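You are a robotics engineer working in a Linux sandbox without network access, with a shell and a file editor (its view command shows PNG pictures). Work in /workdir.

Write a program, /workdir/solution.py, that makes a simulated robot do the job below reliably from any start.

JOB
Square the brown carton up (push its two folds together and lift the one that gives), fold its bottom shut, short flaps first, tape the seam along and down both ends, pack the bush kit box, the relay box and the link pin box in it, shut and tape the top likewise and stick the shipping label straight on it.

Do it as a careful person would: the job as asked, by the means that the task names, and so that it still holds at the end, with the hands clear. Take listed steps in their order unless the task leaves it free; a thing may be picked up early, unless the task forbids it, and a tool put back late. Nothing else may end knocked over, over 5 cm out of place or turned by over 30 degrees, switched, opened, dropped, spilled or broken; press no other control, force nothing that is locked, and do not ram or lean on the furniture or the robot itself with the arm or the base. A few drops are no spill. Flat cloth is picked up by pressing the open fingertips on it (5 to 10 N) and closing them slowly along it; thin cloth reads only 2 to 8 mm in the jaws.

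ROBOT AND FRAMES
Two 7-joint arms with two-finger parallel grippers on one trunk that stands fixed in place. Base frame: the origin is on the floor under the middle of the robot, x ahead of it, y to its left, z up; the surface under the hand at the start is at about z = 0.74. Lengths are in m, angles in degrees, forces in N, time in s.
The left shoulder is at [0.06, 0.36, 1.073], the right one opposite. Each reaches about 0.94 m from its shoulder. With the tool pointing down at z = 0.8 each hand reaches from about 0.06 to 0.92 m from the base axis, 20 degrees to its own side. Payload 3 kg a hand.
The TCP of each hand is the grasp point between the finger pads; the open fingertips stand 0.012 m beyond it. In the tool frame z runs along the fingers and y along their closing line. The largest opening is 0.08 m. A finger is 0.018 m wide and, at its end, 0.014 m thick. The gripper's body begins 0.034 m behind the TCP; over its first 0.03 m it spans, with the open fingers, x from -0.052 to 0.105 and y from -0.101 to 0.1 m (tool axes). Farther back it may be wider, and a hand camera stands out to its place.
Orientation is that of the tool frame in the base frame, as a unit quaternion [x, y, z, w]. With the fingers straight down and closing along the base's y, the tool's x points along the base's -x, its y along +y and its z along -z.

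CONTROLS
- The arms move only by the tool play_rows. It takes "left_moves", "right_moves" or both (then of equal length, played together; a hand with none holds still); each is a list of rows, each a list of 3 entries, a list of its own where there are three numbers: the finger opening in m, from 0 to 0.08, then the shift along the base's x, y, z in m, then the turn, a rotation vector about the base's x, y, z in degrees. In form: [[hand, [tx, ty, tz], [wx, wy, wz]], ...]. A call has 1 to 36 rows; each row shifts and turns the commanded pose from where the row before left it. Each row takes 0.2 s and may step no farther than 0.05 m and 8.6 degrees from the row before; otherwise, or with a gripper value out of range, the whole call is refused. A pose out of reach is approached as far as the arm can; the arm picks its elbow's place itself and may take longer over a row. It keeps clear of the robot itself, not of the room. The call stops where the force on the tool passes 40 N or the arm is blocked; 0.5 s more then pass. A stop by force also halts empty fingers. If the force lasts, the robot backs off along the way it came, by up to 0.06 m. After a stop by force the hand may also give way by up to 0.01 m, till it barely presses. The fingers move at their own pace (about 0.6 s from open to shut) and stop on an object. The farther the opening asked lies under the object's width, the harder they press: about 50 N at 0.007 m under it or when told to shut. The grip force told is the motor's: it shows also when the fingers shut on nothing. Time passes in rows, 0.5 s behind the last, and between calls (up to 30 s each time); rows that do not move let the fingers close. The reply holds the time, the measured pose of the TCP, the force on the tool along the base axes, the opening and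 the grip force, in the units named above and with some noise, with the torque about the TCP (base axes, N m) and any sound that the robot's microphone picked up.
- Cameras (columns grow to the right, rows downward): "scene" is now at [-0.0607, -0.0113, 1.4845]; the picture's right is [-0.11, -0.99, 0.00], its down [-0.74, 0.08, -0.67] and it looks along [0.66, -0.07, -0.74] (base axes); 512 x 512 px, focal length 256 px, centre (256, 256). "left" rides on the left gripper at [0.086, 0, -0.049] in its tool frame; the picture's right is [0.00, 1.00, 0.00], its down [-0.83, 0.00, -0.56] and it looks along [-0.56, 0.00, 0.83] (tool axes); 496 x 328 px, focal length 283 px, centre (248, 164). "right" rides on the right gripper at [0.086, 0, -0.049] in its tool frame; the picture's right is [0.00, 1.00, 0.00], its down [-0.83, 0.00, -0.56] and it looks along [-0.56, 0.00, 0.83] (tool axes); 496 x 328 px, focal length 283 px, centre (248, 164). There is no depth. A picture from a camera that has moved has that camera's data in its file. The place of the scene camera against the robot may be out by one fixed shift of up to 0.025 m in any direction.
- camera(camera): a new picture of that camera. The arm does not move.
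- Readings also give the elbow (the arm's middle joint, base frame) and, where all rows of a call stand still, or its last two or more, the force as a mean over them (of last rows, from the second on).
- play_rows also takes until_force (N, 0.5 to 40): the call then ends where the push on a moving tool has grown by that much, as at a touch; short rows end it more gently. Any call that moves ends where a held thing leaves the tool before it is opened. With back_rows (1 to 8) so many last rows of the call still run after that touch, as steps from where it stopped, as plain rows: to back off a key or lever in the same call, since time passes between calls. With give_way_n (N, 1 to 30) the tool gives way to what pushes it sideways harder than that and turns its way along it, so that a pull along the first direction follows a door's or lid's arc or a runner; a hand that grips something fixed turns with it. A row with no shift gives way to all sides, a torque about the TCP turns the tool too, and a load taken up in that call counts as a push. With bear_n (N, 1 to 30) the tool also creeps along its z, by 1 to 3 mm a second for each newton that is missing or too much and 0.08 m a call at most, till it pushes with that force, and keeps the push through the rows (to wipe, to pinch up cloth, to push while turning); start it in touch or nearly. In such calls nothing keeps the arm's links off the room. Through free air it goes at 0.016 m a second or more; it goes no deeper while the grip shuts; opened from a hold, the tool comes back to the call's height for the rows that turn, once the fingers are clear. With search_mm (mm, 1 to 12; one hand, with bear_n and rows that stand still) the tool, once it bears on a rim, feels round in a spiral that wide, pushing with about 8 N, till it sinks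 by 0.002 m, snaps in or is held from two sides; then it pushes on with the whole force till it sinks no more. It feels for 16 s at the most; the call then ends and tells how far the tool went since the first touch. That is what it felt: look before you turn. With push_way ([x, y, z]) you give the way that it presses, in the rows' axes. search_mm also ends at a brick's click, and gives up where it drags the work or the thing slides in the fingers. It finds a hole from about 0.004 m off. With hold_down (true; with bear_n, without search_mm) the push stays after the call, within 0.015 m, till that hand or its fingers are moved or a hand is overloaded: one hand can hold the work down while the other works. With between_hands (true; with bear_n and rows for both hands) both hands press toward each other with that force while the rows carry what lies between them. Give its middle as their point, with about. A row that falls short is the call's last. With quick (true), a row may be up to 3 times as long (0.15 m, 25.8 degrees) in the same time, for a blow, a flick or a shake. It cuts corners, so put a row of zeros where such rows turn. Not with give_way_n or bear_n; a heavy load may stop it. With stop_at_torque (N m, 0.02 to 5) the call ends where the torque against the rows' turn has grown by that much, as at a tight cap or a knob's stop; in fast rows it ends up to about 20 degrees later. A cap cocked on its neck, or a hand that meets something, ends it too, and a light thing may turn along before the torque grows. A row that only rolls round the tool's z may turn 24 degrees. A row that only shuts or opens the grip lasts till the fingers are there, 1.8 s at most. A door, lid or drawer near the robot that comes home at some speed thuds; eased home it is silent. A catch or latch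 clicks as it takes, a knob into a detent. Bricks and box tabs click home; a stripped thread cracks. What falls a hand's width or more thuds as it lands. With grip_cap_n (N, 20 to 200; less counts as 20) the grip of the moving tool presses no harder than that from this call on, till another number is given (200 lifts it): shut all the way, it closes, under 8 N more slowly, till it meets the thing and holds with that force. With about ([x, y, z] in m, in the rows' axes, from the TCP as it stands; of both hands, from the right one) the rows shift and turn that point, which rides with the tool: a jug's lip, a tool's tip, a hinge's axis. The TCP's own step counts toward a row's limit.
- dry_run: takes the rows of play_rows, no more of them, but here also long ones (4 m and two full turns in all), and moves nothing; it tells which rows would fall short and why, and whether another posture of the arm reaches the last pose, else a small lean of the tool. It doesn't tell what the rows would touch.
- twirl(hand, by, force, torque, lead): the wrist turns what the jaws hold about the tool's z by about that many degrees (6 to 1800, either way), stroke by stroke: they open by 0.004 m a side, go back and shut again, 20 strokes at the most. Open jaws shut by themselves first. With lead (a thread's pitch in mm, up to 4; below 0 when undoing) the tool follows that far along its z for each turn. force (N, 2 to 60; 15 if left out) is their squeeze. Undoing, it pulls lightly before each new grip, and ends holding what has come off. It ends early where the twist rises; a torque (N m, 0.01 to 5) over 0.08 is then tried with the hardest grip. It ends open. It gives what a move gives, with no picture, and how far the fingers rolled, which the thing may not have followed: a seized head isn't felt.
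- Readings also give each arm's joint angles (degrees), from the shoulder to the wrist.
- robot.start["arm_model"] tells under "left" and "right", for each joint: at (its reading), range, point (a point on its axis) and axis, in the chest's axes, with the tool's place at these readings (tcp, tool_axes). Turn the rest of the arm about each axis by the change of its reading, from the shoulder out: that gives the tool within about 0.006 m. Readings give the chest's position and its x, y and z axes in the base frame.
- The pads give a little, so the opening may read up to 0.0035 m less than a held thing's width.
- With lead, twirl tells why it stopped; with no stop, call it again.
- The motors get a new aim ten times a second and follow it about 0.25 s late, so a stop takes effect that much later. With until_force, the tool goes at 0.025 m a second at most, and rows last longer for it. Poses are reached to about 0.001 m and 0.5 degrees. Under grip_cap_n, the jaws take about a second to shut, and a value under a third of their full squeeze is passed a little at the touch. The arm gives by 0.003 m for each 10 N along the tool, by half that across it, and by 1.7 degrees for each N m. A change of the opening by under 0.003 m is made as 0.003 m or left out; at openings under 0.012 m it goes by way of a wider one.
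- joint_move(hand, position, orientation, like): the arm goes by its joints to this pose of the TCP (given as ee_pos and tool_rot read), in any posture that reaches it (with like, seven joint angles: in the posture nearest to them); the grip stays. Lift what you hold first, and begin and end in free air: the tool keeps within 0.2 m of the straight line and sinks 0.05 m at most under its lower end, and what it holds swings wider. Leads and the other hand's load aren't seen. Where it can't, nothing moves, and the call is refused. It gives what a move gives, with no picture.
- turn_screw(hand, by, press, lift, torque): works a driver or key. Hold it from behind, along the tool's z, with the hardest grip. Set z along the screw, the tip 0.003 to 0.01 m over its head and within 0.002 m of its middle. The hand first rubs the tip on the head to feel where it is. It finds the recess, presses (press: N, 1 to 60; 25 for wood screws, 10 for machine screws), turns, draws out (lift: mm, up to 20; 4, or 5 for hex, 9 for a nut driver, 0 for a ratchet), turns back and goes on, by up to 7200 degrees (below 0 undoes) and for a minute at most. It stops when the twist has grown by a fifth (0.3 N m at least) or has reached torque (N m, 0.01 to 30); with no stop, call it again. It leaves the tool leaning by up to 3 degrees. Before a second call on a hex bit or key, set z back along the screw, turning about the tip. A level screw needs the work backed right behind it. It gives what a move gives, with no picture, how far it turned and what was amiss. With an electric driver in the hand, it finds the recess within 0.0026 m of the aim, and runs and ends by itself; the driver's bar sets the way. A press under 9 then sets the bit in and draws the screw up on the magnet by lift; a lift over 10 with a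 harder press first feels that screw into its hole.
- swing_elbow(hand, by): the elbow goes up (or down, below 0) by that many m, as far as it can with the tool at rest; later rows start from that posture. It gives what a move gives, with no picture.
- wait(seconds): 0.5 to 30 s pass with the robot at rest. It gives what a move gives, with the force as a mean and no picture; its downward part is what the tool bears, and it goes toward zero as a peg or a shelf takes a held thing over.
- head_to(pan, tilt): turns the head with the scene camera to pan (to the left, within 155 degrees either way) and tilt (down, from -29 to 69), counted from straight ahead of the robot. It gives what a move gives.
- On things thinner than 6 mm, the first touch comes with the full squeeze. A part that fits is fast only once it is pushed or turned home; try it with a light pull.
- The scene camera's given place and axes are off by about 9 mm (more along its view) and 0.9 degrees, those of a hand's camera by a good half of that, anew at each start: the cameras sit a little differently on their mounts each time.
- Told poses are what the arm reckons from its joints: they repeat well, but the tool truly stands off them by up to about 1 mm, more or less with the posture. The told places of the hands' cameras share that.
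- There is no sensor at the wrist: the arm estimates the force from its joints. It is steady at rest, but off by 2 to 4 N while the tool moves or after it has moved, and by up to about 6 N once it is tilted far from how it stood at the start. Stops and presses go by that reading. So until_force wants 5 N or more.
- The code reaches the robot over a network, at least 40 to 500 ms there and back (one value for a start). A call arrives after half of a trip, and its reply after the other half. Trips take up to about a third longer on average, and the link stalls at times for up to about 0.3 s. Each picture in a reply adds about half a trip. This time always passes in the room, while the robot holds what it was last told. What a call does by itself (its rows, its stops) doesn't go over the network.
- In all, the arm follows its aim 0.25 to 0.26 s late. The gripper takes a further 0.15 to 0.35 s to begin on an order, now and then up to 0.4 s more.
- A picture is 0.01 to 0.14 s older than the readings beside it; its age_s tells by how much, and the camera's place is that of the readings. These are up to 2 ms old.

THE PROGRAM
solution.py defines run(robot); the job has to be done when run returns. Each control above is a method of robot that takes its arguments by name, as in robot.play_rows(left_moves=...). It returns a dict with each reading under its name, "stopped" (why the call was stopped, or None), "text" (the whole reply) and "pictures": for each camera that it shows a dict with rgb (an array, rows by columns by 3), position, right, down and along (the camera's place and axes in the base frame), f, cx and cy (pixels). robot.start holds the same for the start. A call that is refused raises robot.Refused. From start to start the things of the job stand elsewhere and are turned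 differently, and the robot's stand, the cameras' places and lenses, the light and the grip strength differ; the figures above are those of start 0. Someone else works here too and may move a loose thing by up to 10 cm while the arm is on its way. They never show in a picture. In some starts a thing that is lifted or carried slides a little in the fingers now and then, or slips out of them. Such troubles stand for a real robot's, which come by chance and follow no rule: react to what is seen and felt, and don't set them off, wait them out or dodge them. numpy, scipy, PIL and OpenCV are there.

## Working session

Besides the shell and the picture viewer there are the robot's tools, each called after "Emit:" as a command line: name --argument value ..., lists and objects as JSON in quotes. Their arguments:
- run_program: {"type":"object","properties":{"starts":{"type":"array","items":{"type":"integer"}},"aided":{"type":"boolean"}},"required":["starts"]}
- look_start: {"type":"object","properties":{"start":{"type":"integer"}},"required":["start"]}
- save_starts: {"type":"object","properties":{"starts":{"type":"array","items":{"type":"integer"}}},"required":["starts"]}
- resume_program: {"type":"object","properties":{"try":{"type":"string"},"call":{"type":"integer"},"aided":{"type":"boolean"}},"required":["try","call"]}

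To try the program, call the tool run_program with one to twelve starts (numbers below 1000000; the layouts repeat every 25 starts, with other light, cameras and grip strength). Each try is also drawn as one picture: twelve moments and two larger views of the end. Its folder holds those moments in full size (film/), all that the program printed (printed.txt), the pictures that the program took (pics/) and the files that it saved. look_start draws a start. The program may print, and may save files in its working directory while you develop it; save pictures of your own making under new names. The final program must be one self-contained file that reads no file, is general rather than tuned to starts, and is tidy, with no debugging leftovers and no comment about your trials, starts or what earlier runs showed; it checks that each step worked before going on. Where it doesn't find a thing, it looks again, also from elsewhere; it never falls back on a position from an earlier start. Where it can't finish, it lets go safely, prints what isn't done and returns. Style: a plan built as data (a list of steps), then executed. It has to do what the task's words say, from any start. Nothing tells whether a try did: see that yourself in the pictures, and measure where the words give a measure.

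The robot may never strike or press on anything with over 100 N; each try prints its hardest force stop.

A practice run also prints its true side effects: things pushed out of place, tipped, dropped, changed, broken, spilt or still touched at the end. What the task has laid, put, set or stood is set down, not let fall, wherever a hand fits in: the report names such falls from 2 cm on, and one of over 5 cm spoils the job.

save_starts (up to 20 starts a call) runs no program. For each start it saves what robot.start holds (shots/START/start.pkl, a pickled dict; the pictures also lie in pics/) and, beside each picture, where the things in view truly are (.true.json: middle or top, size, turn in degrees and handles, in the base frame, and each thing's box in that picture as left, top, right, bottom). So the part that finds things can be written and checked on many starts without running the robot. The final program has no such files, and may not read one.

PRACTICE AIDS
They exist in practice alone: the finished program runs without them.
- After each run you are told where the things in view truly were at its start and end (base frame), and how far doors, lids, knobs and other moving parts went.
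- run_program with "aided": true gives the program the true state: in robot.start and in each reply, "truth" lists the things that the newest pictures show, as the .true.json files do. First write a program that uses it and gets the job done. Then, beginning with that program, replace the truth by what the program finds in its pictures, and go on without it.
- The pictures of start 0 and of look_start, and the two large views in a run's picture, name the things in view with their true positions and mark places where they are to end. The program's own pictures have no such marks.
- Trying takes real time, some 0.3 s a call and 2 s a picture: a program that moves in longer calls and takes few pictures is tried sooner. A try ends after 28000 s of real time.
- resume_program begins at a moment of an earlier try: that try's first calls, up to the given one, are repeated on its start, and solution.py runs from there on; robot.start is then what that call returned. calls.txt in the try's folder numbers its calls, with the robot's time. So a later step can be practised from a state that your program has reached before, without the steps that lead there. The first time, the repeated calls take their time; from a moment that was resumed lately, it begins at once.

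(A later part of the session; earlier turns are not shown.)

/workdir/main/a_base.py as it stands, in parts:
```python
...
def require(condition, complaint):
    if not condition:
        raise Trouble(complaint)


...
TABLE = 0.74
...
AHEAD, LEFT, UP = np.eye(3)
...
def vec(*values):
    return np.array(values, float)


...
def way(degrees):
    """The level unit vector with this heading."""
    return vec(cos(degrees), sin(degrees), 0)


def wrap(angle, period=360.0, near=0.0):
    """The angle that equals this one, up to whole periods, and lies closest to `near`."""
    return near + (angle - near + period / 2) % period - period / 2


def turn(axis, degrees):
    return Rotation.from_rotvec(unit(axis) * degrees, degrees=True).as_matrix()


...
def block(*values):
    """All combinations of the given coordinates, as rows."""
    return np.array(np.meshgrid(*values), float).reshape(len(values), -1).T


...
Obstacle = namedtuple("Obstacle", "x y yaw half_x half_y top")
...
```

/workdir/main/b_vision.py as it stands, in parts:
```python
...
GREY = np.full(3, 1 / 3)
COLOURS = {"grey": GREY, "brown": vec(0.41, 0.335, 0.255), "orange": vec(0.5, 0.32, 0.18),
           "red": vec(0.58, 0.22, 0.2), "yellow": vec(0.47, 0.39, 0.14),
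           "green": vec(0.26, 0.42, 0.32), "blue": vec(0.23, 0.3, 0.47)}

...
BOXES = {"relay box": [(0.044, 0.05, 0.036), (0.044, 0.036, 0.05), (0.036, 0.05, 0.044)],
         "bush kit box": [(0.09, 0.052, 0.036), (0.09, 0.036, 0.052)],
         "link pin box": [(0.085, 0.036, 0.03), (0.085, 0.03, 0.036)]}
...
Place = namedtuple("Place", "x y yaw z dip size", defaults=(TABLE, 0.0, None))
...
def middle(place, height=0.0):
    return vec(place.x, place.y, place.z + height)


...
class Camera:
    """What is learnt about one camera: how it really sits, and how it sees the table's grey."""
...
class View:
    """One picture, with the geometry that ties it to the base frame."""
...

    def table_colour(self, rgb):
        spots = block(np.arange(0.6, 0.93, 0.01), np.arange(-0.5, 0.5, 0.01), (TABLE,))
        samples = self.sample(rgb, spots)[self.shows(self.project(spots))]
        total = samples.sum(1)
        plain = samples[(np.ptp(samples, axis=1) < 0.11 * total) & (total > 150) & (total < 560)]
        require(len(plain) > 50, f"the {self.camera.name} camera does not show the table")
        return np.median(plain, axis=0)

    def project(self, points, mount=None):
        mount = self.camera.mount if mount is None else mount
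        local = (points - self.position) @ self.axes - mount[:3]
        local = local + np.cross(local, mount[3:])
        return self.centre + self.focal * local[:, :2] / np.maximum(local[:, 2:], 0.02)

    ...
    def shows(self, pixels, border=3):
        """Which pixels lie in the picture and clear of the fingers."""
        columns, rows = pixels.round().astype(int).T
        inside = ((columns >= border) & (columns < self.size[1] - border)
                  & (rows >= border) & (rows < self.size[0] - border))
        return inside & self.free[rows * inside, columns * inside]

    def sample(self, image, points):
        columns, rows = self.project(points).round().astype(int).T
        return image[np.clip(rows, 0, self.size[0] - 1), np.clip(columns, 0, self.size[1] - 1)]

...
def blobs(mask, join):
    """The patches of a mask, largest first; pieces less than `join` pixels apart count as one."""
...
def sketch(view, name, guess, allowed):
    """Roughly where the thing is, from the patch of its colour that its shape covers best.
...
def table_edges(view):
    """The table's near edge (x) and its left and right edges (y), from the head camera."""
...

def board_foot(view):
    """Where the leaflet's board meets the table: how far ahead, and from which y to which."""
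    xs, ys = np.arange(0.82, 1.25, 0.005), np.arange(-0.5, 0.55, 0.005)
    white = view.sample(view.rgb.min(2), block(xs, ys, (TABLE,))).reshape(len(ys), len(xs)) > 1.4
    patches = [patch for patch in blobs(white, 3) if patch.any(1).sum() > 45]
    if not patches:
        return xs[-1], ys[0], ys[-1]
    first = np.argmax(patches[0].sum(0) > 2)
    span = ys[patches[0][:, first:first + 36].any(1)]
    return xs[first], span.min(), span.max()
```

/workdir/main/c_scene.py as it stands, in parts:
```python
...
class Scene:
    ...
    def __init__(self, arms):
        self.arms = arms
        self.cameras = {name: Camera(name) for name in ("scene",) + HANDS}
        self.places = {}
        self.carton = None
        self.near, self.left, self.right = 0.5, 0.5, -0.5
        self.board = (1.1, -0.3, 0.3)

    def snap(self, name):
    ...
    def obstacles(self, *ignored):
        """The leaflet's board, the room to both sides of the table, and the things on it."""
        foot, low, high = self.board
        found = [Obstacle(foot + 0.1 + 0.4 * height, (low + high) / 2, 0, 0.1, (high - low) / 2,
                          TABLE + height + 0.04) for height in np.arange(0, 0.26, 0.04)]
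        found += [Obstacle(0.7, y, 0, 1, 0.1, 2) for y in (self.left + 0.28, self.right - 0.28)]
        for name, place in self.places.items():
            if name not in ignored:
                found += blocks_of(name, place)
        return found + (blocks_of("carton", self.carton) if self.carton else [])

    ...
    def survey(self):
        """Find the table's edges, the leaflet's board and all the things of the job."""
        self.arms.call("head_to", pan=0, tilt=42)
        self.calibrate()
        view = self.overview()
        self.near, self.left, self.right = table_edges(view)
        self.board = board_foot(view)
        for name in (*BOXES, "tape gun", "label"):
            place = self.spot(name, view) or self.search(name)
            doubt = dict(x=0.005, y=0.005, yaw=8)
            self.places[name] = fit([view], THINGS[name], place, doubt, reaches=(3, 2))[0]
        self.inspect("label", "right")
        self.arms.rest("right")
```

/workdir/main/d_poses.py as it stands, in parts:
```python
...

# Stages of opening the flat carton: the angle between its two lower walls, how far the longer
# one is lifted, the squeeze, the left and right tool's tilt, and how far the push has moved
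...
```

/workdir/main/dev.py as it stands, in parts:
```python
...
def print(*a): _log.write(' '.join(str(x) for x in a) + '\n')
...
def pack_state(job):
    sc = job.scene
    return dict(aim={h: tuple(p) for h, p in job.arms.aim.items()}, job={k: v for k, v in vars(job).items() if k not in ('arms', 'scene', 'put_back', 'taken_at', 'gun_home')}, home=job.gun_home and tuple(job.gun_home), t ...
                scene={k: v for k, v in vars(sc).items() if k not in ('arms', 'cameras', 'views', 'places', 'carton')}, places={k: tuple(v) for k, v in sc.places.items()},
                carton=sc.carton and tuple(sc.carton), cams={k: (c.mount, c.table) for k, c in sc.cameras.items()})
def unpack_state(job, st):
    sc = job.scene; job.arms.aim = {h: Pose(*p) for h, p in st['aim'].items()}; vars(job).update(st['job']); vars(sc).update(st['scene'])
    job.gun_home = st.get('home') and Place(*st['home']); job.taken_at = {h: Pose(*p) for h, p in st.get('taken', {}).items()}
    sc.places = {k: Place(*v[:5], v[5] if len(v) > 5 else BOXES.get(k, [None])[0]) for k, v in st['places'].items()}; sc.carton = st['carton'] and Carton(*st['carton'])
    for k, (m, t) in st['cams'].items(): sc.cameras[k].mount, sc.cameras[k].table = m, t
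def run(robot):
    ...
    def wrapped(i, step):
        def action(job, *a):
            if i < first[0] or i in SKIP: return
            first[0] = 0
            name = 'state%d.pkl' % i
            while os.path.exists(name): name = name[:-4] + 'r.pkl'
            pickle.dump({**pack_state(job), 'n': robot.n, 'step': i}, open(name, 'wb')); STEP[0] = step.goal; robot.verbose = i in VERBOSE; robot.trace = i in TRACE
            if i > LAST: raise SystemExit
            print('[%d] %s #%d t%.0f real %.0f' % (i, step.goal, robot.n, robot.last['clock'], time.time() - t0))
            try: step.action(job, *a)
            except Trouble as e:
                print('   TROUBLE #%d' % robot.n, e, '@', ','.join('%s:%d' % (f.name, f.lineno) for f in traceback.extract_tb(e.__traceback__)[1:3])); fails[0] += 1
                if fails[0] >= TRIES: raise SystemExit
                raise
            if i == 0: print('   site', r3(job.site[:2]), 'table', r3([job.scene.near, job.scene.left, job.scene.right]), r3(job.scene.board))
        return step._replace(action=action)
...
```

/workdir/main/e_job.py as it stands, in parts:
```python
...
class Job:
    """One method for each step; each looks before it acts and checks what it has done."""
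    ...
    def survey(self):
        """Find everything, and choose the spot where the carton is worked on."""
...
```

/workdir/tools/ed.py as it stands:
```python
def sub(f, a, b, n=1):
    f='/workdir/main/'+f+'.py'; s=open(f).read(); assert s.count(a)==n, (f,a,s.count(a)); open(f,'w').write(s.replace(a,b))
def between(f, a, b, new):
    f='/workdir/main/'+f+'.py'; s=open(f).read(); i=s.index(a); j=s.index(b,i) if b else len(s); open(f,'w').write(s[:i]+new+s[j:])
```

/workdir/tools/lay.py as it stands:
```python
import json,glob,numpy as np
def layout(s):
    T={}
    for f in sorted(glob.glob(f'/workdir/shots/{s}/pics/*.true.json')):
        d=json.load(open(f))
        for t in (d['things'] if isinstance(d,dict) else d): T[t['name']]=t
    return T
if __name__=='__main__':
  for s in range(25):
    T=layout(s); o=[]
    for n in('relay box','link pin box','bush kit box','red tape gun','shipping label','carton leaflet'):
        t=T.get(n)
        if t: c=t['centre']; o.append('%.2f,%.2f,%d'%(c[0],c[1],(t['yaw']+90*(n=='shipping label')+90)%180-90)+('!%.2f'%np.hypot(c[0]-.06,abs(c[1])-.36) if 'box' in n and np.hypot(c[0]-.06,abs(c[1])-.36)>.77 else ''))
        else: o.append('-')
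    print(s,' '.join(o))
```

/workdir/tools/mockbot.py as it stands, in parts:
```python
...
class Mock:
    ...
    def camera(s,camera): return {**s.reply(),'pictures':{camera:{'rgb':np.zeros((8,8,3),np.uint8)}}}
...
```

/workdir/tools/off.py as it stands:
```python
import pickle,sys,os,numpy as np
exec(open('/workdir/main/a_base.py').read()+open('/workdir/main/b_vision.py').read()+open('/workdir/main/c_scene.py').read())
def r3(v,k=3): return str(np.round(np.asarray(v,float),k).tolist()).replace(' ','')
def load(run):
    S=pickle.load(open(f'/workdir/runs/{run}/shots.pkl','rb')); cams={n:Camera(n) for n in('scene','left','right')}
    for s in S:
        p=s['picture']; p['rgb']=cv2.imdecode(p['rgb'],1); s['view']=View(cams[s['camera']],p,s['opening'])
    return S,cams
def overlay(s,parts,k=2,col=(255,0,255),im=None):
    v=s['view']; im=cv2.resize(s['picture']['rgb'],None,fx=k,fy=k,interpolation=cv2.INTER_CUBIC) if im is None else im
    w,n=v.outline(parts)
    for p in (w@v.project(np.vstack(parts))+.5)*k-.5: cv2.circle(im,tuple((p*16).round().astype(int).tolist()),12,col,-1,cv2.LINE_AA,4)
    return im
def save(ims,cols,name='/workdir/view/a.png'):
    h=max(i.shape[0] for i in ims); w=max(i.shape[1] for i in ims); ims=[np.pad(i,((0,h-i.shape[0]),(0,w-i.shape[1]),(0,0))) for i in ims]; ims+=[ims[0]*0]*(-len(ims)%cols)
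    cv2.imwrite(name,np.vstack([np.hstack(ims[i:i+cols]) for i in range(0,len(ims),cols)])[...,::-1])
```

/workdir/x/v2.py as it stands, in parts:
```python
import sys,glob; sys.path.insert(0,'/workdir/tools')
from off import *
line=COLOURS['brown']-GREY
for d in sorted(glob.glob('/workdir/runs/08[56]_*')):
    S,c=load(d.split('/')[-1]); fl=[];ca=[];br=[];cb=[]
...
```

View /workdir/view/a.png

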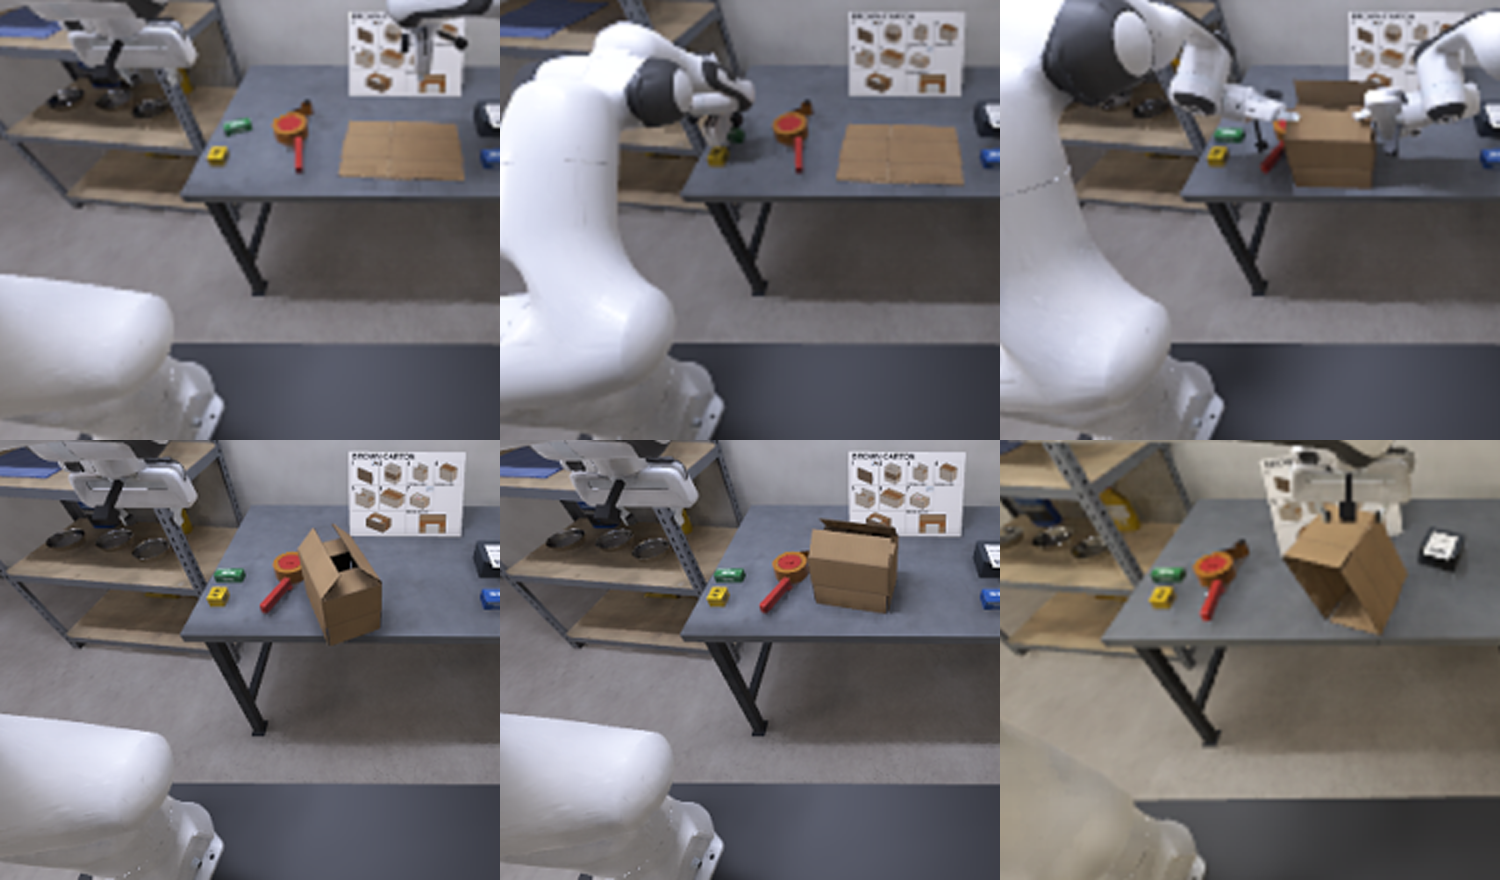

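```bash
cd /workdir && python tools/lay.py; python - <<'E'
import json,glob
T={}
for f in glob.glob('/workdir/shots/23/pics/*.true.json'):
    d=json.load(open(f))
    for t in (d['things'] if isinstance(d,dict) else d): T[t['name']]=t
print([k for k in T if 'brown' not in k]); print(T.get('carton leaflet'))
E
```

```text
0 0.65,0.24,52 0.82,0.27,-10 0.81,-0.33,5 0.82,0.40,-4 0.93,-0.28,19 -
1 0.68,0.29,-75 0.92,0.28,4!0.86 0.68,-0.26,34 - 0.80,-0.26,10 -
2 0.59,0.19,64 0.70,0.19,19 0.64,-0.34,31 - 0.82,-0.31,-27 -
3 0.59,0.15,56 0.80,0.14,-1!0.78 0.62,-0.41,39 0.78,0.30,13 0.76,-0.36,-17 -
4 0.57,0.24,89 0.90,0.13,-82!0.87 0.67,-0.24,60 - 0.80,-0.29,20 -
5 0.68,0.20,-86 0.77,0.19,25 0.72,-0.38,-42 0.76,0.34,11 0.85,-0.29,-22 -
6 0.76,0.19,26 0.89,0.07,-82!0.88 0.62,-0.33,-90 0.80,0.34,-4 0.87,-0.23,25 -
7 0.66,0.20,73 0.78,0.20,21 0.74,-0.32,-16 0.84,0.36,-10 0.89,-0.31,-30 -
8 0.59,0.12,-84 0.78,0.16,-8 0.67,-0.48,71 0.71,0.28,10 0.80,-0.40,-22 -
9 0.59,0.05,12 0.70,0.07,-28 0.68,-0.53,-90 - 0.82,-0.48,0 -
10 0.55,0.26,-89 0.85,0.27,-7!0.80 0.65,-0.24,79 0.72,0.44,4 0.88,-0.20,22 -
11 0.58,0.20,-32 0.75,0.21,-11 0.70,-0.33,-84 0.74,0.35,-4 0.88,-0.24,-26 -
12 0.83,0.23,-79!0.78 0.65,0.23,-30 0.58,-0.31,-69 0.81,0.37,-1 0.71,-0.31,13 -
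13 0.82,0.28,-20 0.70,0.28,19 0.72,-0.30,-69 - 0.84,-0.26,-16 -
14 0.64,0.27,87 0.84,0.29,3!0.79 0.63,-0.22,0 0.80,0.46,-8 0.75,-0.28,19 -
15 0.59,0.30,-57 0.75,0.31,-20 0.63,-0.26,77 0.83,0.43,4 0.88,-0.23,-15 -
16 0.58,0.17,-7 0.81,0.23,-13 0.73,-0.39,-83 - 0.84,-0.27,-20 -
17 0.61,0.21,-13 0.73,0.24,6 0.61,-0.27,42 0.73,0.37,-3 0.84,-0.30,-14 -
18 0.59,0.28,27 0.80,0.28,-6 0.62,-0.25,-70 0.77,0.46,-5 0.71,-0.25,-2 -
19 0.72,0.25,14 0.55,0.26,-90 0.62,-0.31,74 - 0.76,-0.28,-16 -
20 0.92,0.15,-22!0.89 0.62,0.32,56 0.70,-0.30,22 - 0.87,-0.14,-31 -
21 0.64,0.15,82 0.78,0.12,13 0.66,-0.36,-88 0.74,0.27,10 0.80,-0.39,0 -
22 0.60,0.19,-74 0.82,0.22,-1!0.78 0.72,-0.43,-54 0.73,0.36,13 0.88,-0.31,-26 -
23 0.56,0.20,-71 0.65,0.28,1 0.70,-0.28,-24 - 0.82,-0.20,-23 -
24 0.61,0.34,-81 0.82,0.31,-25 0.62,-0.25,80 0.74,0.46,2 0.87,-0.17,-27 -
['bush kit box', 'relay box', 'link pin box', 'shipping label', 'label feeder']
None
```

```bash
cd /workdir && cat > x/v3.py <<'E'
import sys,glob; sys.path.insert(0,'/workdir/tools')
from off import *
ims=[]
for d in sorted(glob.glob('/workdir/runs/08[56]_*')):
    if d.endswith('085_start3'): continue
    st=pickle.load(open(d+'/state1.pkl','rb')); S=pickle.load(open(d+'/shots.pkl','rb'))
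    s=[x for x in S if x['camera']=='scene' and x['n']<=st['n']][-1]; cam=Camera('scene'); cam.mount,cam.table=st['cams']['scene']
    p=s['picture']; p['rgb']=cv2.imdecode(p['rgb'],1); v=View(cam,p)
    xs,ys=np.arange(1.3,0.48,-0.003),np.arange(0.7,-0.6,-0.0035); Y,X=np.meshgrid(ys,xs)
    px=v.project(np.dstack([X,Y,X*0+TABLE]).reshape(-1,3)).reshape(*X.shape,2); im=cv2.remap(p['rgb'],np.float32(px),None,cv2.INTER_LINEAR)
    P=lambda x,y:(int((0.7-y)/0.0035),int((1.3-x)/0.003)); f,lo,hi=st['scene']['board']; cv2.line(im,P(f,lo),P(f,hi),(255,0,0),1); cv2.circle(im,P(*st['job']['site'][:2]),3,(255,0,255),-1)
    cv2.putText(im,d.split('start')[1],(5,20),0,0.7,(255,255,0),2); ims.append(im)
save(ims,4)
E
python x/v3.py
```

```text
(no output)
```

View /workdir/view/a.png

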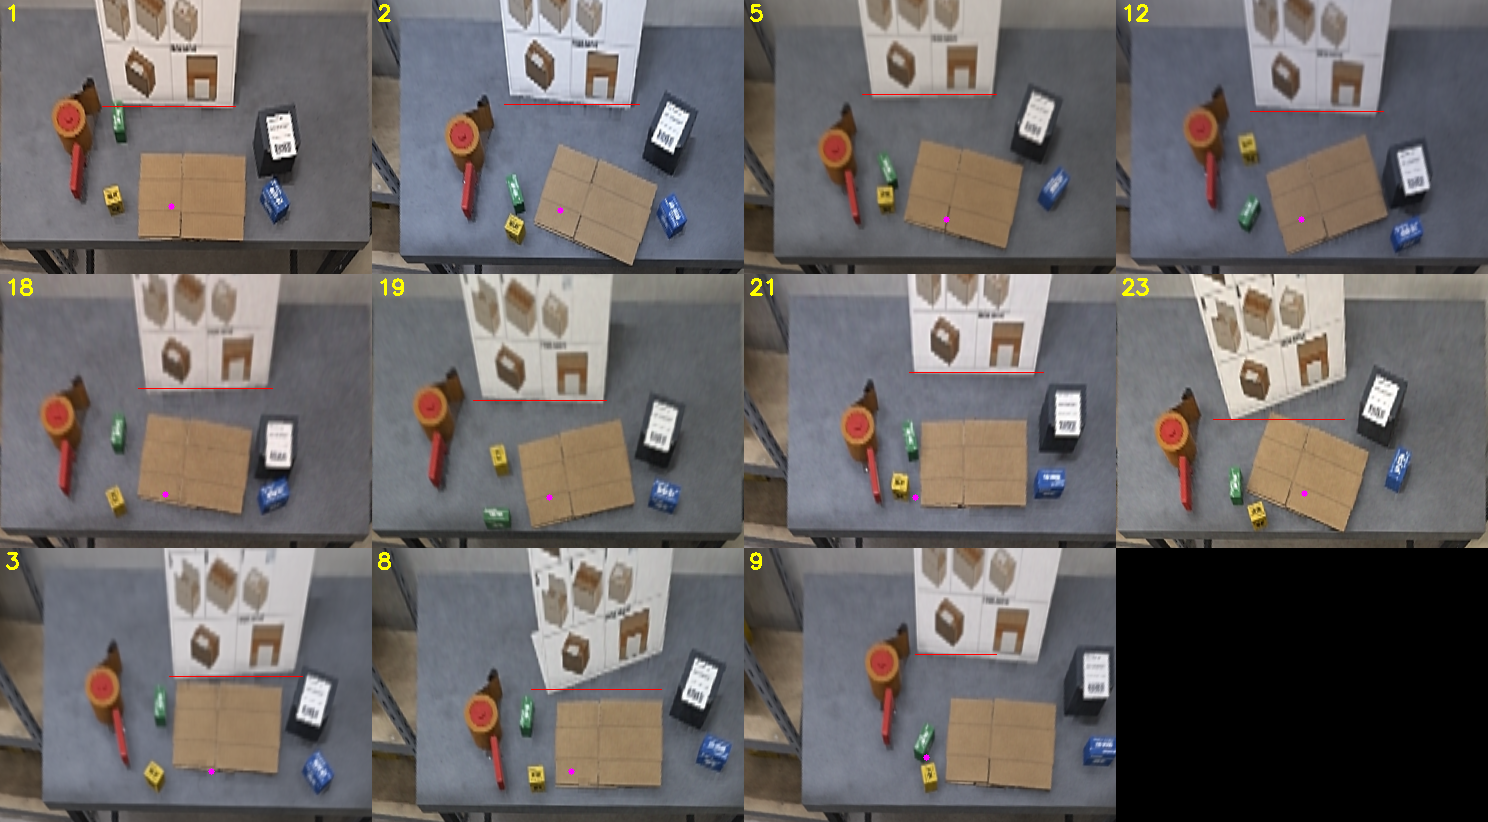

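```bash
cd /workdir && cat > x/v4.py <<'E'
import sys,glob; sys.path.insert(0,'/workdir/tools')
from off import *
ims=[]
for r in ('086_start8','086_start23'):
    S,c=load(r); h=[x for x in S if x['camera']!='scene']
    s=[x for x in S if x['camera']=='scene'][1]; ims.append(cv2.resize(s['picture']['rgb'][140:304,130:378],None,fx=2,fy=2,interpolation=cv2.INTER_CUBIC))
    ims+= [h[0]['picture']['rgb'],h[1]['picture']['rgb']]
save(ims,3)
E
python x/v4.py
```

```text
(no output)
```

View /workdir/view/a.png

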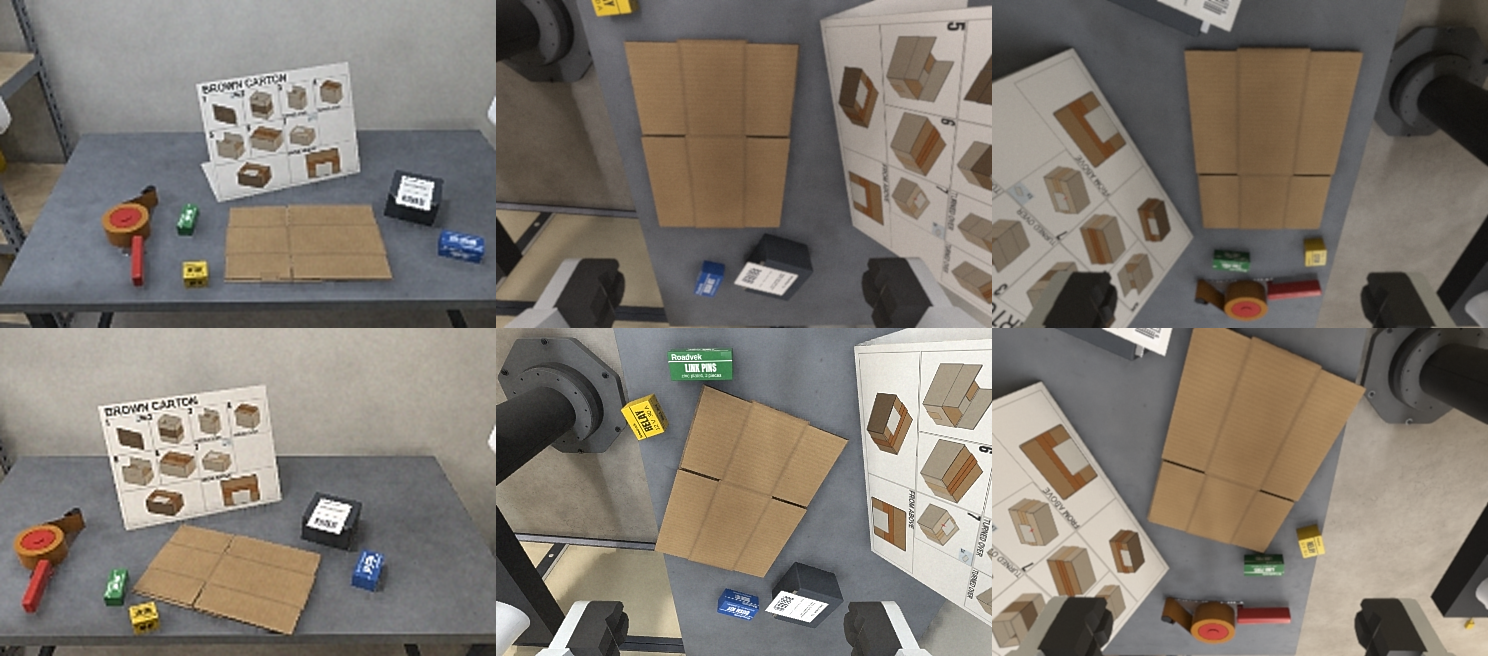

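```bash
cd /workdir && cat > x/v5.py <<'E'
import sys,glob; sys.path.insert(0,'/workdir/tools')
from off import *
line=COLOURS['brown']-GREY
S,c=load('086_start21')
for x in S:
    if x['camera']=='scene' or not x['step'].startswith(('find','make room')): continue
    v=x['view']; al=(v.chroma-GREY)@line/(line@line); t=x['truth'].get('brown carton inside')
    if t:
        u,a=way(t['yaw']),way(t['yaw']+90); m=vec(*t['top'][:2],0.75)+0.075*u+0.045*a
        p=m+block(np.arange(-.16,.16,.01),np.arange(-.1,.1,.01),(0,))@turn(UP,t['yaw']).T; ok=v.shows(v.project(p))
        if ok.sum()>100: print(x['n'],x['camera'],r3(np.percentile(v.sample(al,p)[ok],[5,50]),2),r3(v.camera.table,0))
ims=[x['picture']['rgb'] for x in S if x['camera']=='right'][:3]+[x['picture']['rgb'] for x in S if x['camera']=='left'][:3]
save(ims,3)
# scene camera values in all starts
for s in range(25):
    sys.path.insert(0,'/workdir/tools'); from lay import layout
    st=pickle.load(open(f'/workdir/shots/{s}/start.pkl','rb')); v=View(Camera('scene'),st['pictures']['scene']); t=layout(s)['brown carton inside']
    al=(v.chroma-GREY)@line/(line@line); u,a=way(t['yaw']),way(t['yaw']+90); m=vec(*t['top'][:2],0.75)+0.075*u+0.045*a
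    p=m+block(np.arange(-.1,.1,.01),np.arange(-.07,.07,.01),(0,))@turn(UP,t['yaw']).T; f=block(np.arange(0.3,0.46,0.005),np.arange(-0.25,0.25,0.005),(TABLE,))
    print(s,'%.2f/%.2f'%(np.percentile(v.sample(al,p),70),np.percentile(v.sample(al,f),90)),end='; ')
E
python x/v5.py
```

```text
9 left [0.74,0.8] [102.0,111.0,107.0]
12 right [1.09,1.15] [115.0,121.0,138.0]
16 right [1.05,1.09] [115.0,121.0,138.0]
20 right [1.06,1.1] [115.0,121.0,138.0]
25 left [0.7,0.76] [102.0,111.0,107.0]
29 left [0.76,0.83] [102.0,111.0,107.0]
35 right [1.07,1.1] [115.0,121.0,138.0]
66 right [1.04,1.09] [115.0,121.0,138.0]
75 right [1.04,1.08] [115.0,121.0,138.0]
84 right [1.04,1.08] [115.0,121.0,138.0]
0 1.13/0.54; 1 1.09/0.48; 2 0.87/0.26; 3 1.11/0.49; 4 1.14/0.50; 5 1.20/0.61; 6 1.11/0.41; 7 1.14/0.49; 8 1.17/0.51; 9 1.06/0.49; 10 1.15/0.57; 11 1.14/0.50; 12 1.15/0.52; 13 1.15/0.52; 14 1.12/0.47; 15 1.19/0.54; 16 1.05/0.47; 17 1.15/0.57; 18 1.15/0.57; 19 1.10/0.48; 20 1.11/0.49; 21 1.06/0.51; 22 1.13/0.45; 23 1.13/0.54; 24 1.15/0.48; 
```

View /workdir/view/a.png

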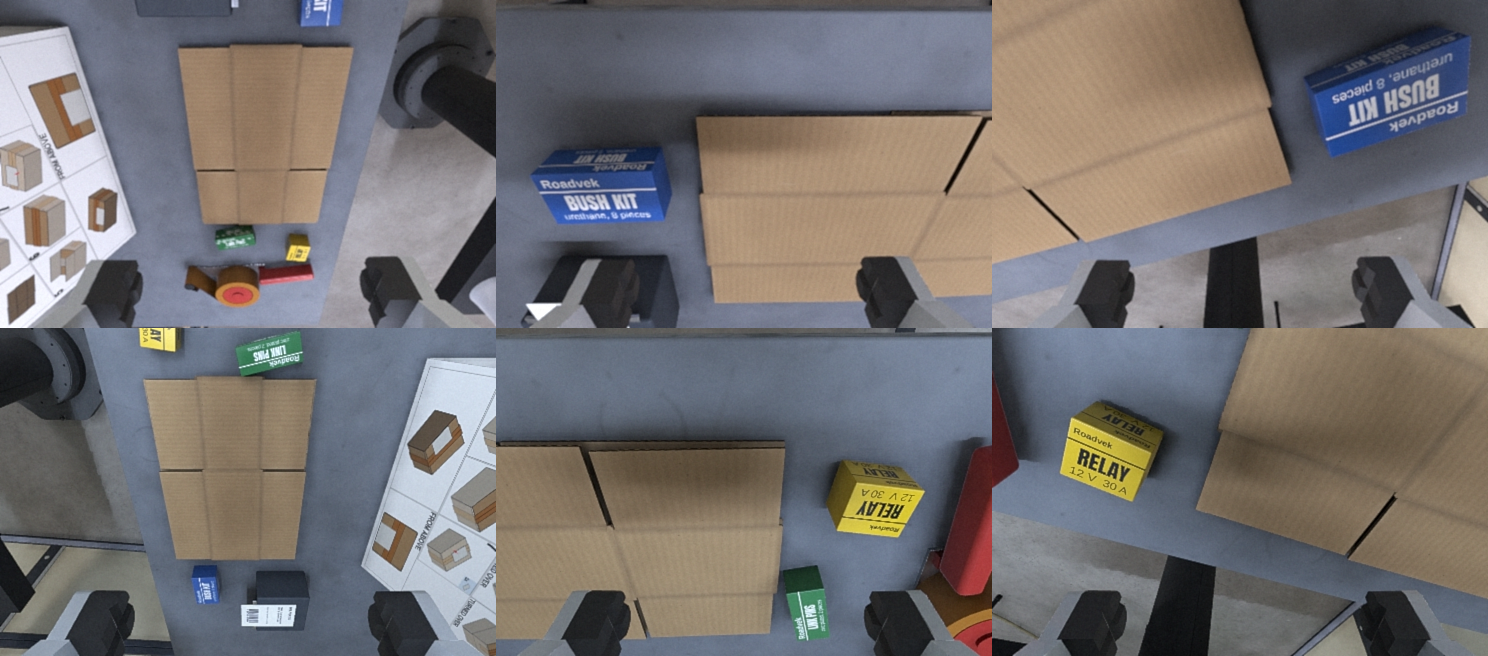

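```bash
cd /workdir && python - <<'E'
exec(open('tools/ed.py').read())
between('b_vision','    def table_colour(self, rgb):','    def project(','''    def table_colour(self, rgb):
        """The commonest colour on the table top, apart from the warm ones."""
        spots = block(np.arange(0.58, 0.93, 0.015), np.arange(-0.5, 0.5, 0.015), (TABLE,))
        samples = self.sample(rgb, spots)[self.shows(self.project(spots))]
        samples = samples[samples[:, 2] > 0.87 * samples[:, 0]]
        require(len(samples) > 30, f"the {self.camera.name} camera does not show the table")
        tints = np.log(samples + 5)
        tints -= 0.8 * tints.mean(1, keepdims=True)
        alike = np.linalg.norm(tints[:, None] - tints, axis=2) < 0.07
        return np.median(samples[alike[alike.sum(1).argmax()]], axis=0)

''')
sub('b_vision','''COLOURS = {"grey": GREY, "brown": vec(0.41, 0.335, 0.255), "orange": vec(0.5, 0.32, 0.18),
           "red": vec(0.58, 0.22, 0.2), "yellow": vec(0.47, 0.39, 0.14),
           "green": vec(0.26, 0.42, 0.32), "blue": vec(0.23, 0.3, 0.47)}''','''COLOURS = {"grey": GREY, "beige": vec(0.379, 0.334, 0.287), "brown": vec(0.41, 0.335, 0.255),
           "orange": vec(0.5, 0.32, 0.18), "red": vec(0.58, 0.22, 0.2),
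           "yellow": vec(0.47, 0.39, 0.14), "green": vec(0.26, 0.42, 0.32),
           "blue": vec(0.23, 0.3, 0.47)}''')
between('b_vision','def board_foot(view):',None,'''def board_foot(view):
    """Where the leaflet's board meets the table; it faces against the place's heading."""
    xs, ys = np.arange(0.82, 1.25, 0.005), np.arange(-0.55, 0.55, 0.005)
    white = view.sample(view.rgb.min(2), block(xs, ys, (TABLE,))).reshape(len(ys), len(xs)) > 1.25
    patches = [patch for patch in blobs(white, 3) if patch.any(1).sum() > 45]
    if not patches:
        return None
    rows = patches[0].any(1)
    front = np.column_stack([xs[patches[0][rows].argmax(1)], ys[rows], TABLE + 0 * ys[rows]])
    lines = [(abs((front - point) @ way(yaw)) < 0.008, yaw)
             for point in front[::4] for yaw in range(-30, 31, 2)]
    on_line, yaw = max(lines, key=lambda line: line[0].sum())
    x, y, _ = front[on_line][[0, -1]].mean(0)
    return Place(x, y, yaw)
''')
sub('c_scene','''        self.board = (1.1, -0.3, 0.3)
''','''        self.board = Place(1.1, 0, 0)
''')
sub('c_scene','''        foot, low, high = self.board
        found = [Obstacle(foot + 0.1 + 0.4 * height, (low + high) / 2, 0, 0.1, (high - low) / 2,
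                          TABLE + height + 0.04) for height in np.arange(0, 0.26, 0.04)]
''','''        board = self.board
        found = [Obstacle(*(middle(board) + way(board.yaw) * (0.1 + 0.4 * height))[:2], board.yaw,
                          0.1, 0.225, TABLE + height + 0.04) for height in np.arange(0, 0.26, 0.04)]
''')
sub('c_scene','self.board = board_foot(view)','self.board = board_foot(view) or self.board')
sub('dev',"r3(job.scene.board))","r3(job.scene.board[:3]))")
sub('dev',"if k not in ('arms', 'cameras', 'views', 'places', 'carton')}, places","if k not in ('arms', 'cameras', 'views', 'places', 'carton', 'board')}, board=tuple(sc.board), places")
sub('dev',"    job.gun_home = st.get('home')","    sc.board = Place(*st['board']) if 'board' in st else Place(sc.board[0], sum(sc.board[1:]) / 2, 0)\n    job.gun_home = st.get('home')")
E
cat > x/v6.py <<'E'
import sys,glob; sys.path.insert(0,'/workdir/tools')
from off import *
line=COLOURS['brown']-GREY; ims=[]
for d in sorted(glob.glob('/workdir/runs/08[3-6]_*')):
    if not os.path.exists(d+'/state1.pkl'): continue
    S,c=load(d.split('/')[-1]); o={}
    for x in S:
        if not x['step'].startswith(('find')): continue
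        v=x['view']; al=(v.chroma-GREY)@line/(line@line); t=x['truth'].get('brown carton inside')
        if t:
            u,a=way(t['yaw']),way(t['yaw']+90); m=vec(*t['top'][:2],0.75)+0.075*u+0.045*a
            p=m+block(np.arange(-.16,.16,.01),np.arange(-.1,.1,.01),(0,))@turn(UP,t['yaw']).T; ok=v.shows(v.project(p))
            if ok.sum()>100: o.setdefault(x['camera'][0],[]).append(np.median(v.sample(al,p)[ok]))
    print(d[-11:],*['%s %.2f'%(k,min(v)) for k,v in o.items()],end=' | ')
    st=pickle.load(open(d+'/state1.pkl','rb')); s=[x for x in S if x['camera']=='scene' and x['n']<=st['n']][-1]; v=s['view']; v.camera.mount=st['cams']['scene'][0]
    b=board_foot(v); print(r3(b[:3]),r3(table_edges(v)))
    xs,ys=np.arange(1.3,0.78,-0.003),np.arange(0.7,-0.6,-0.0035); Y,X=np.meshgrid(ys,xs)
    px=v.project(np.dstack([X,Y,X*0+TABLE]).reshape(-1,3)).reshape(*X.shape,2); im=cv2.remap(s['picture']['rgb'],np.float32(px),None,cv2.INTER_LINEAR)
    P=lambda p:(int((0.7-p[1])/0.0035),int((1.3-p[0])/0.003)); cv2.line(im,P(middle(b)+way(b.yaw+90)*.225),P(middle(b)-way(b.yaw+90)*.225),(255,0,0),1)
    cv2.putText(im,d.split('start')[1],(5,20),0,0.7,(255,255,0),2); ims.append(im)
save(ims,4)
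E
python x/v6.py
```

```text
/083_start0 s 1.09 l 1.12 r 1.12 | [0.965,0.035,2.0] [0.58,0.65,-0.65]
/085_start1 s 1.15 l 1.14 r 1.16 | [0.995,0.1,-4.0] [0.58,0.7,-0.6]
/085_start2 s 1.14 l 1.14 r 1.18 | [1.003,0.01,-6.0] [0.525,0.605,-0.7]
/085_start3 s 1.15 l 1.18 r 1.13 | [0.933,-0.12,4.0] [0.53,0.555,-0.75]
/085_start5 s 1.17 l 1.17 r 1.19 | [1.02,0.045,0.0] [0.53,0.6,-0.7]
086_start12 s 1.17 l 1.17 r 1.16 | [0.978,0.003,-4.0] [0.53,0.65,-0.655]
086_start18 s 1.13 l 1.15 r 1.16 | [0.963,-0.017,2.0] [0.525,0.7,-0.605]
086_start19 s 1.14 l 1.12 r 1.16 | [0.925,0.105,-2.0] [0.53,0.705,-0.6]
086_start21 s 1.13 l 1.14 r 1.13 | [1.01,-0.105,2.0] [0.53,0.55,-0.755]
086_start23 s 1.11 l 1.13 r 1.14 | [0.93,0.103,18.0] [0.53,0.7,-0.6]
/086_start3 s 1.15 l 1.17 r 1.14 | [0.93,-0.115,2.0] [0.525,0.555,-0.75]
/086_start8 s 1.14 l 1.14 r 1.14 | [0.935,-0.112,18.0] [0.53,0.545,-0.75]
/086_start9 s 1.16 l 1.15 r 1.13 | [0.985,-0.115,-4.0] [0.53,0.5,-0.8]
```

View /workdir/view/a.png

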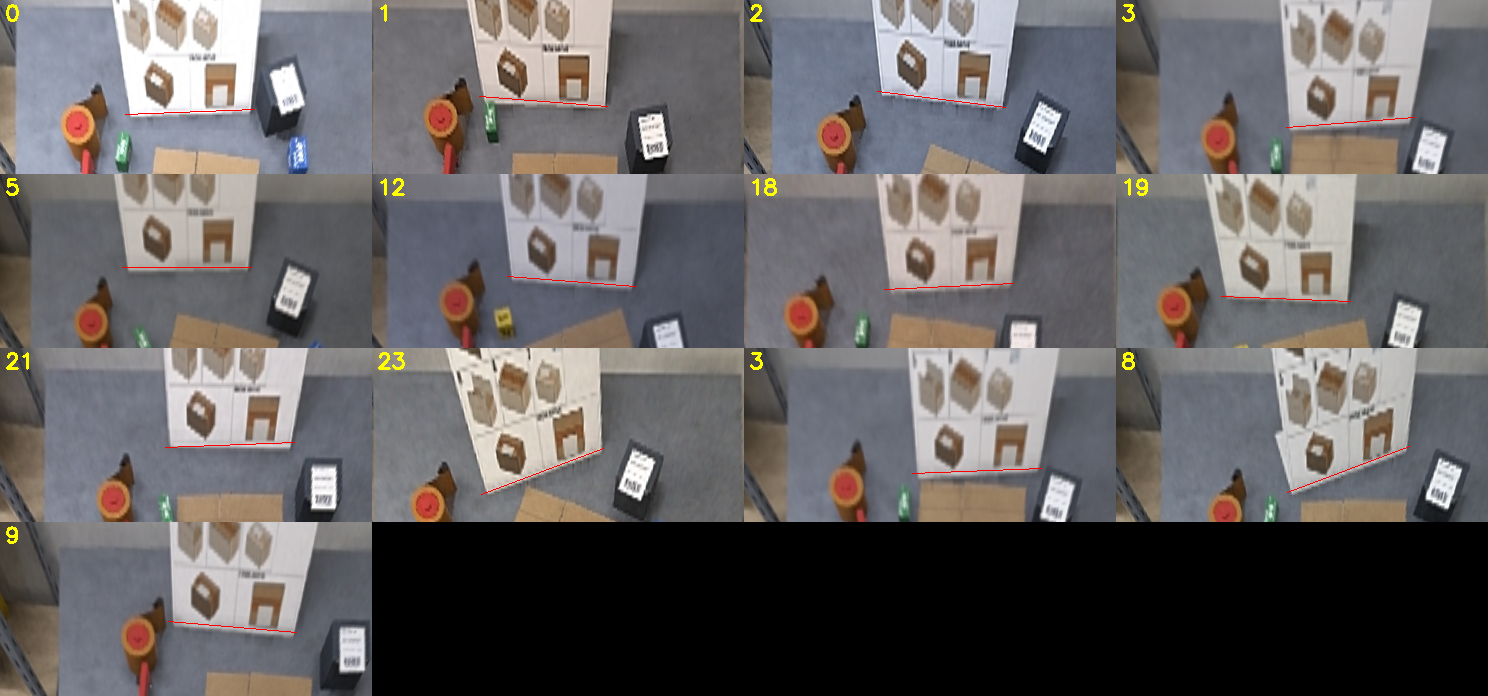

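```bash
cd /workdir && python - <<'E'
exec(open('tools/ed.py').read())
between('b_vision','    lines = [(abs((front - point)',None,'''    on_line = max((abs((front - point) @ way(yaw)) < 0.008
                   for point in front[::4] for yaw in range(-30, 31, 2)), key=np.sum)
    x, y, _ = front[on_line].T
    slope, offset = np.polyfit(y, x, 1)
    centre = (y[0] + y[-1]) / 2
    return Place(offset + slope * centre, centre, -np.degrees(np.arctan(slope)))
''')
E
cat > x/cache.py <<'E'
"""caches per-layout survey facts"""
import sys,glob; sys.path.insert(0,'/workdir/tools')
from off import *
from lay import layout
out={}
for s in range(25):
    T=layout(s); runs=[d for d in sorted(glob.glob(f'/workdir/runs/0[89]?_start{s}')+glob.glob(f'/workdir/runs/1??_start{s}')) if os.path.exists(d+'/state1.pkl') and os.path.exists(d+'/shots.pkl')]
    if runs:
        d=runs[-1]; st=pickle.load(open(d+'/state1.pkl','rb')); S=pickle.load(open(d+'/shots.pkl','rb'))
        x=[x for x in S if x['camera']=='scene' and x['n']<=st['n']][-1]; cam=Camera('scene'); cam.mount=st['cams']['scene'][0]
        p=x['picture']; p['rgb']=cv2.imdecode(p['rgb'],1); v=View(cam,p); e=table_edges(v); b=board_foot(v)[:3]; gun=st['places']['tape gun'][:3]; real=1
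    else:
        st=pickle.load(open(f'/workdir/shots/{s}/start.pkl','rb')); v=View(Camera('scene'),st['pictures']['scene'])
        q=sketch(v,'bush kit box',Place(0,0,0,TABLE,0,BOXES['bush kit box'][0]),lambda x,y:.5<x<1 and -.7<y<0); dd=np.array(q[:2])-T['bush kit box']['centre'][:2]
        e=table_edges(v); e=(e[0]-dd[0],e[1]-dd[1],e[2]-dd[1]); b=board_foot(v); b=(b.x-dd[0],b.y-dd[1],b.yaw) if b else (1,0,0)
        t=T.get('red tape gun'); gun=(*t['centre'][:2],t['yaw']) if t else (.78,e[1]-.26,0); real=0
    out[s]=dict(edges=e,board=b,gun=gun,real=real); print(s,real,r3(e,2),r3(b,2),r3(gun,2))
pickle.dump(out,open('/workdir/x/layouts.pkl','wb'))
E
python x/cache.py
cat > tools/plan_lib.py <<'E'
import sys,pickle,time; sys.path.insert(0,'/workdir/tools'); from lay import layout
exec(''.join(open(f'/workdir/main/{f}.py').read() for f in('a_base','b_vision','c_scene','d_poses','e_job')))
def r3(v,k=2): return str(np.round(np.asarray(v,float),k).tolist()).replace(' ','')
LAY=pickle.load(open('/workdir/x/layouts.pkl','rb'))
def make(s):
    T=layout(s); st=pickle.load(open(f'/workdir/shots/{s}/start.pkl','rb')); R=type('R',(),{'start':st}); j=Job(R); sc=j.scene; L=LAY[s]
    sc.near,sc.left,sc.right=L['edges']; sc.board=Place(*L['board']); sc.places['tape gun']=Place(*L['gun'])
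    for n in BOXES: t=T[n]; sc.places[n]=Place(*t['centre'][:2],t['yaw']+90*(n=='relay box'),size=BOXES[n][0])
    t=T['shipping label']; sc.places['label']=Place(*t['centre'][:2],wrap(t['yaw']+90,180),.815)
    t=T['brown carton inside']; p=vec(*t['top'])+.075*way(t['yaw'])+.045*way(t['yaw']+90); sc.places['flat carton']=Place(p[0],p[1],t['yaw'])
    sc.survey=lambda:0; j.survey(); return j
E
```

```text
0 1 [0.58,0.65,-0.65] [0.96,0.04,2.21] [0.83,0.4,-2.35]
1 1 [0.58,0.7,-0.6] [0.99,0.1,-3.06] [0.85,0.43,-3.47]
2 1 [0.53,0.61,-0.7] [1.0,0.01,-6.14] [0.8,0.35,-8.29]
3 1 [0.53,0.56,-0.75] [0.93,-0.11,3.16] [0.8,0.31,11.82]
4 0 [0.52,0.72,-0.62] [0.99,0.12,0.97] [0.78,0.46,0.0]
5 1 [0.53,0.6,-0.7] [1.02,0.05,1.0] [0.77,0.35,11.3]
6 0 [0.52,0.64,-0.73] [0.87,-0.38,29.94] [0.8,0.34,-4.0]
7 0 [0.56,0.62,-0.72] [1.04,-0.06,6.27] [0.84,0.36,-10.0]
8 1 [0.53,0.55,-0.75] [0.93,-0.11,18.05] [0.72,0.29,10.23]
9 1 [0.53,0.5,-0.8] [0.98,-0.11,-4.1] [0.86,0.2,-4.2]
10 0 [0.52,0.72,-0.62] [1.01,0.05,-0.17] [0.72,0.44,4.0]
11 0 [0.52,0.7,-0.66] [0.99,0.11,0.85] [0.74,0.35,-4.0]
12 1 [0.53,0.65,-0.65] [0.97,0.0,-3.34] [0.82,0.37,-0.78]
13 0 [0.52,0.71,-0.62] [0.99,-0.09,3.98] [0.78,0.45,0.0]
14 0 [0.52,0.72,-0.6] [0.97,0.07,0.25] [0.8,0.46,-8.0]
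15 0 [0.53,0.72,-0.61] [1.02,0.05,-0.93] [0.83,0.43,4.0]
16 0 [0.53,0.65,-0.66] [1.0,-0.0,6.5] [0.78,0.39,0.0]
17 0 [0.53,0.66,-0.67] [0.93,0.12,5.43] [0.73,0.37,-3.0]
18 1 [0.53,0.7,-0.6] [0.96,-0.02,2.41] [0.78,0.46,-3.72]
19 1 [0.53,0.71,-0.6] [0.93,0.11,-1.71] [0.81,0.46,-9.47]
20 0 [0.53,0.74,-0.61] [1.04,0.09,0.55] [0.78,0.48,0.0]
21 1 [0.53,0.55,-0.75] [1.01,-0.1,0.14] [0.76,0.27,10.22]
22 0 [0.51,0.66,-0.71] [0.94,0.1,-2.19] [0.73,0.36,13.0]
23 1 [0.53,0.7,-0.6] [0.93,0.1,17.79] [0.74,0.46,1.53]
24 0 [0.51,0.73,-0.62] [1.01,0.15,3.89] [0.74,0.46,2.0]
```

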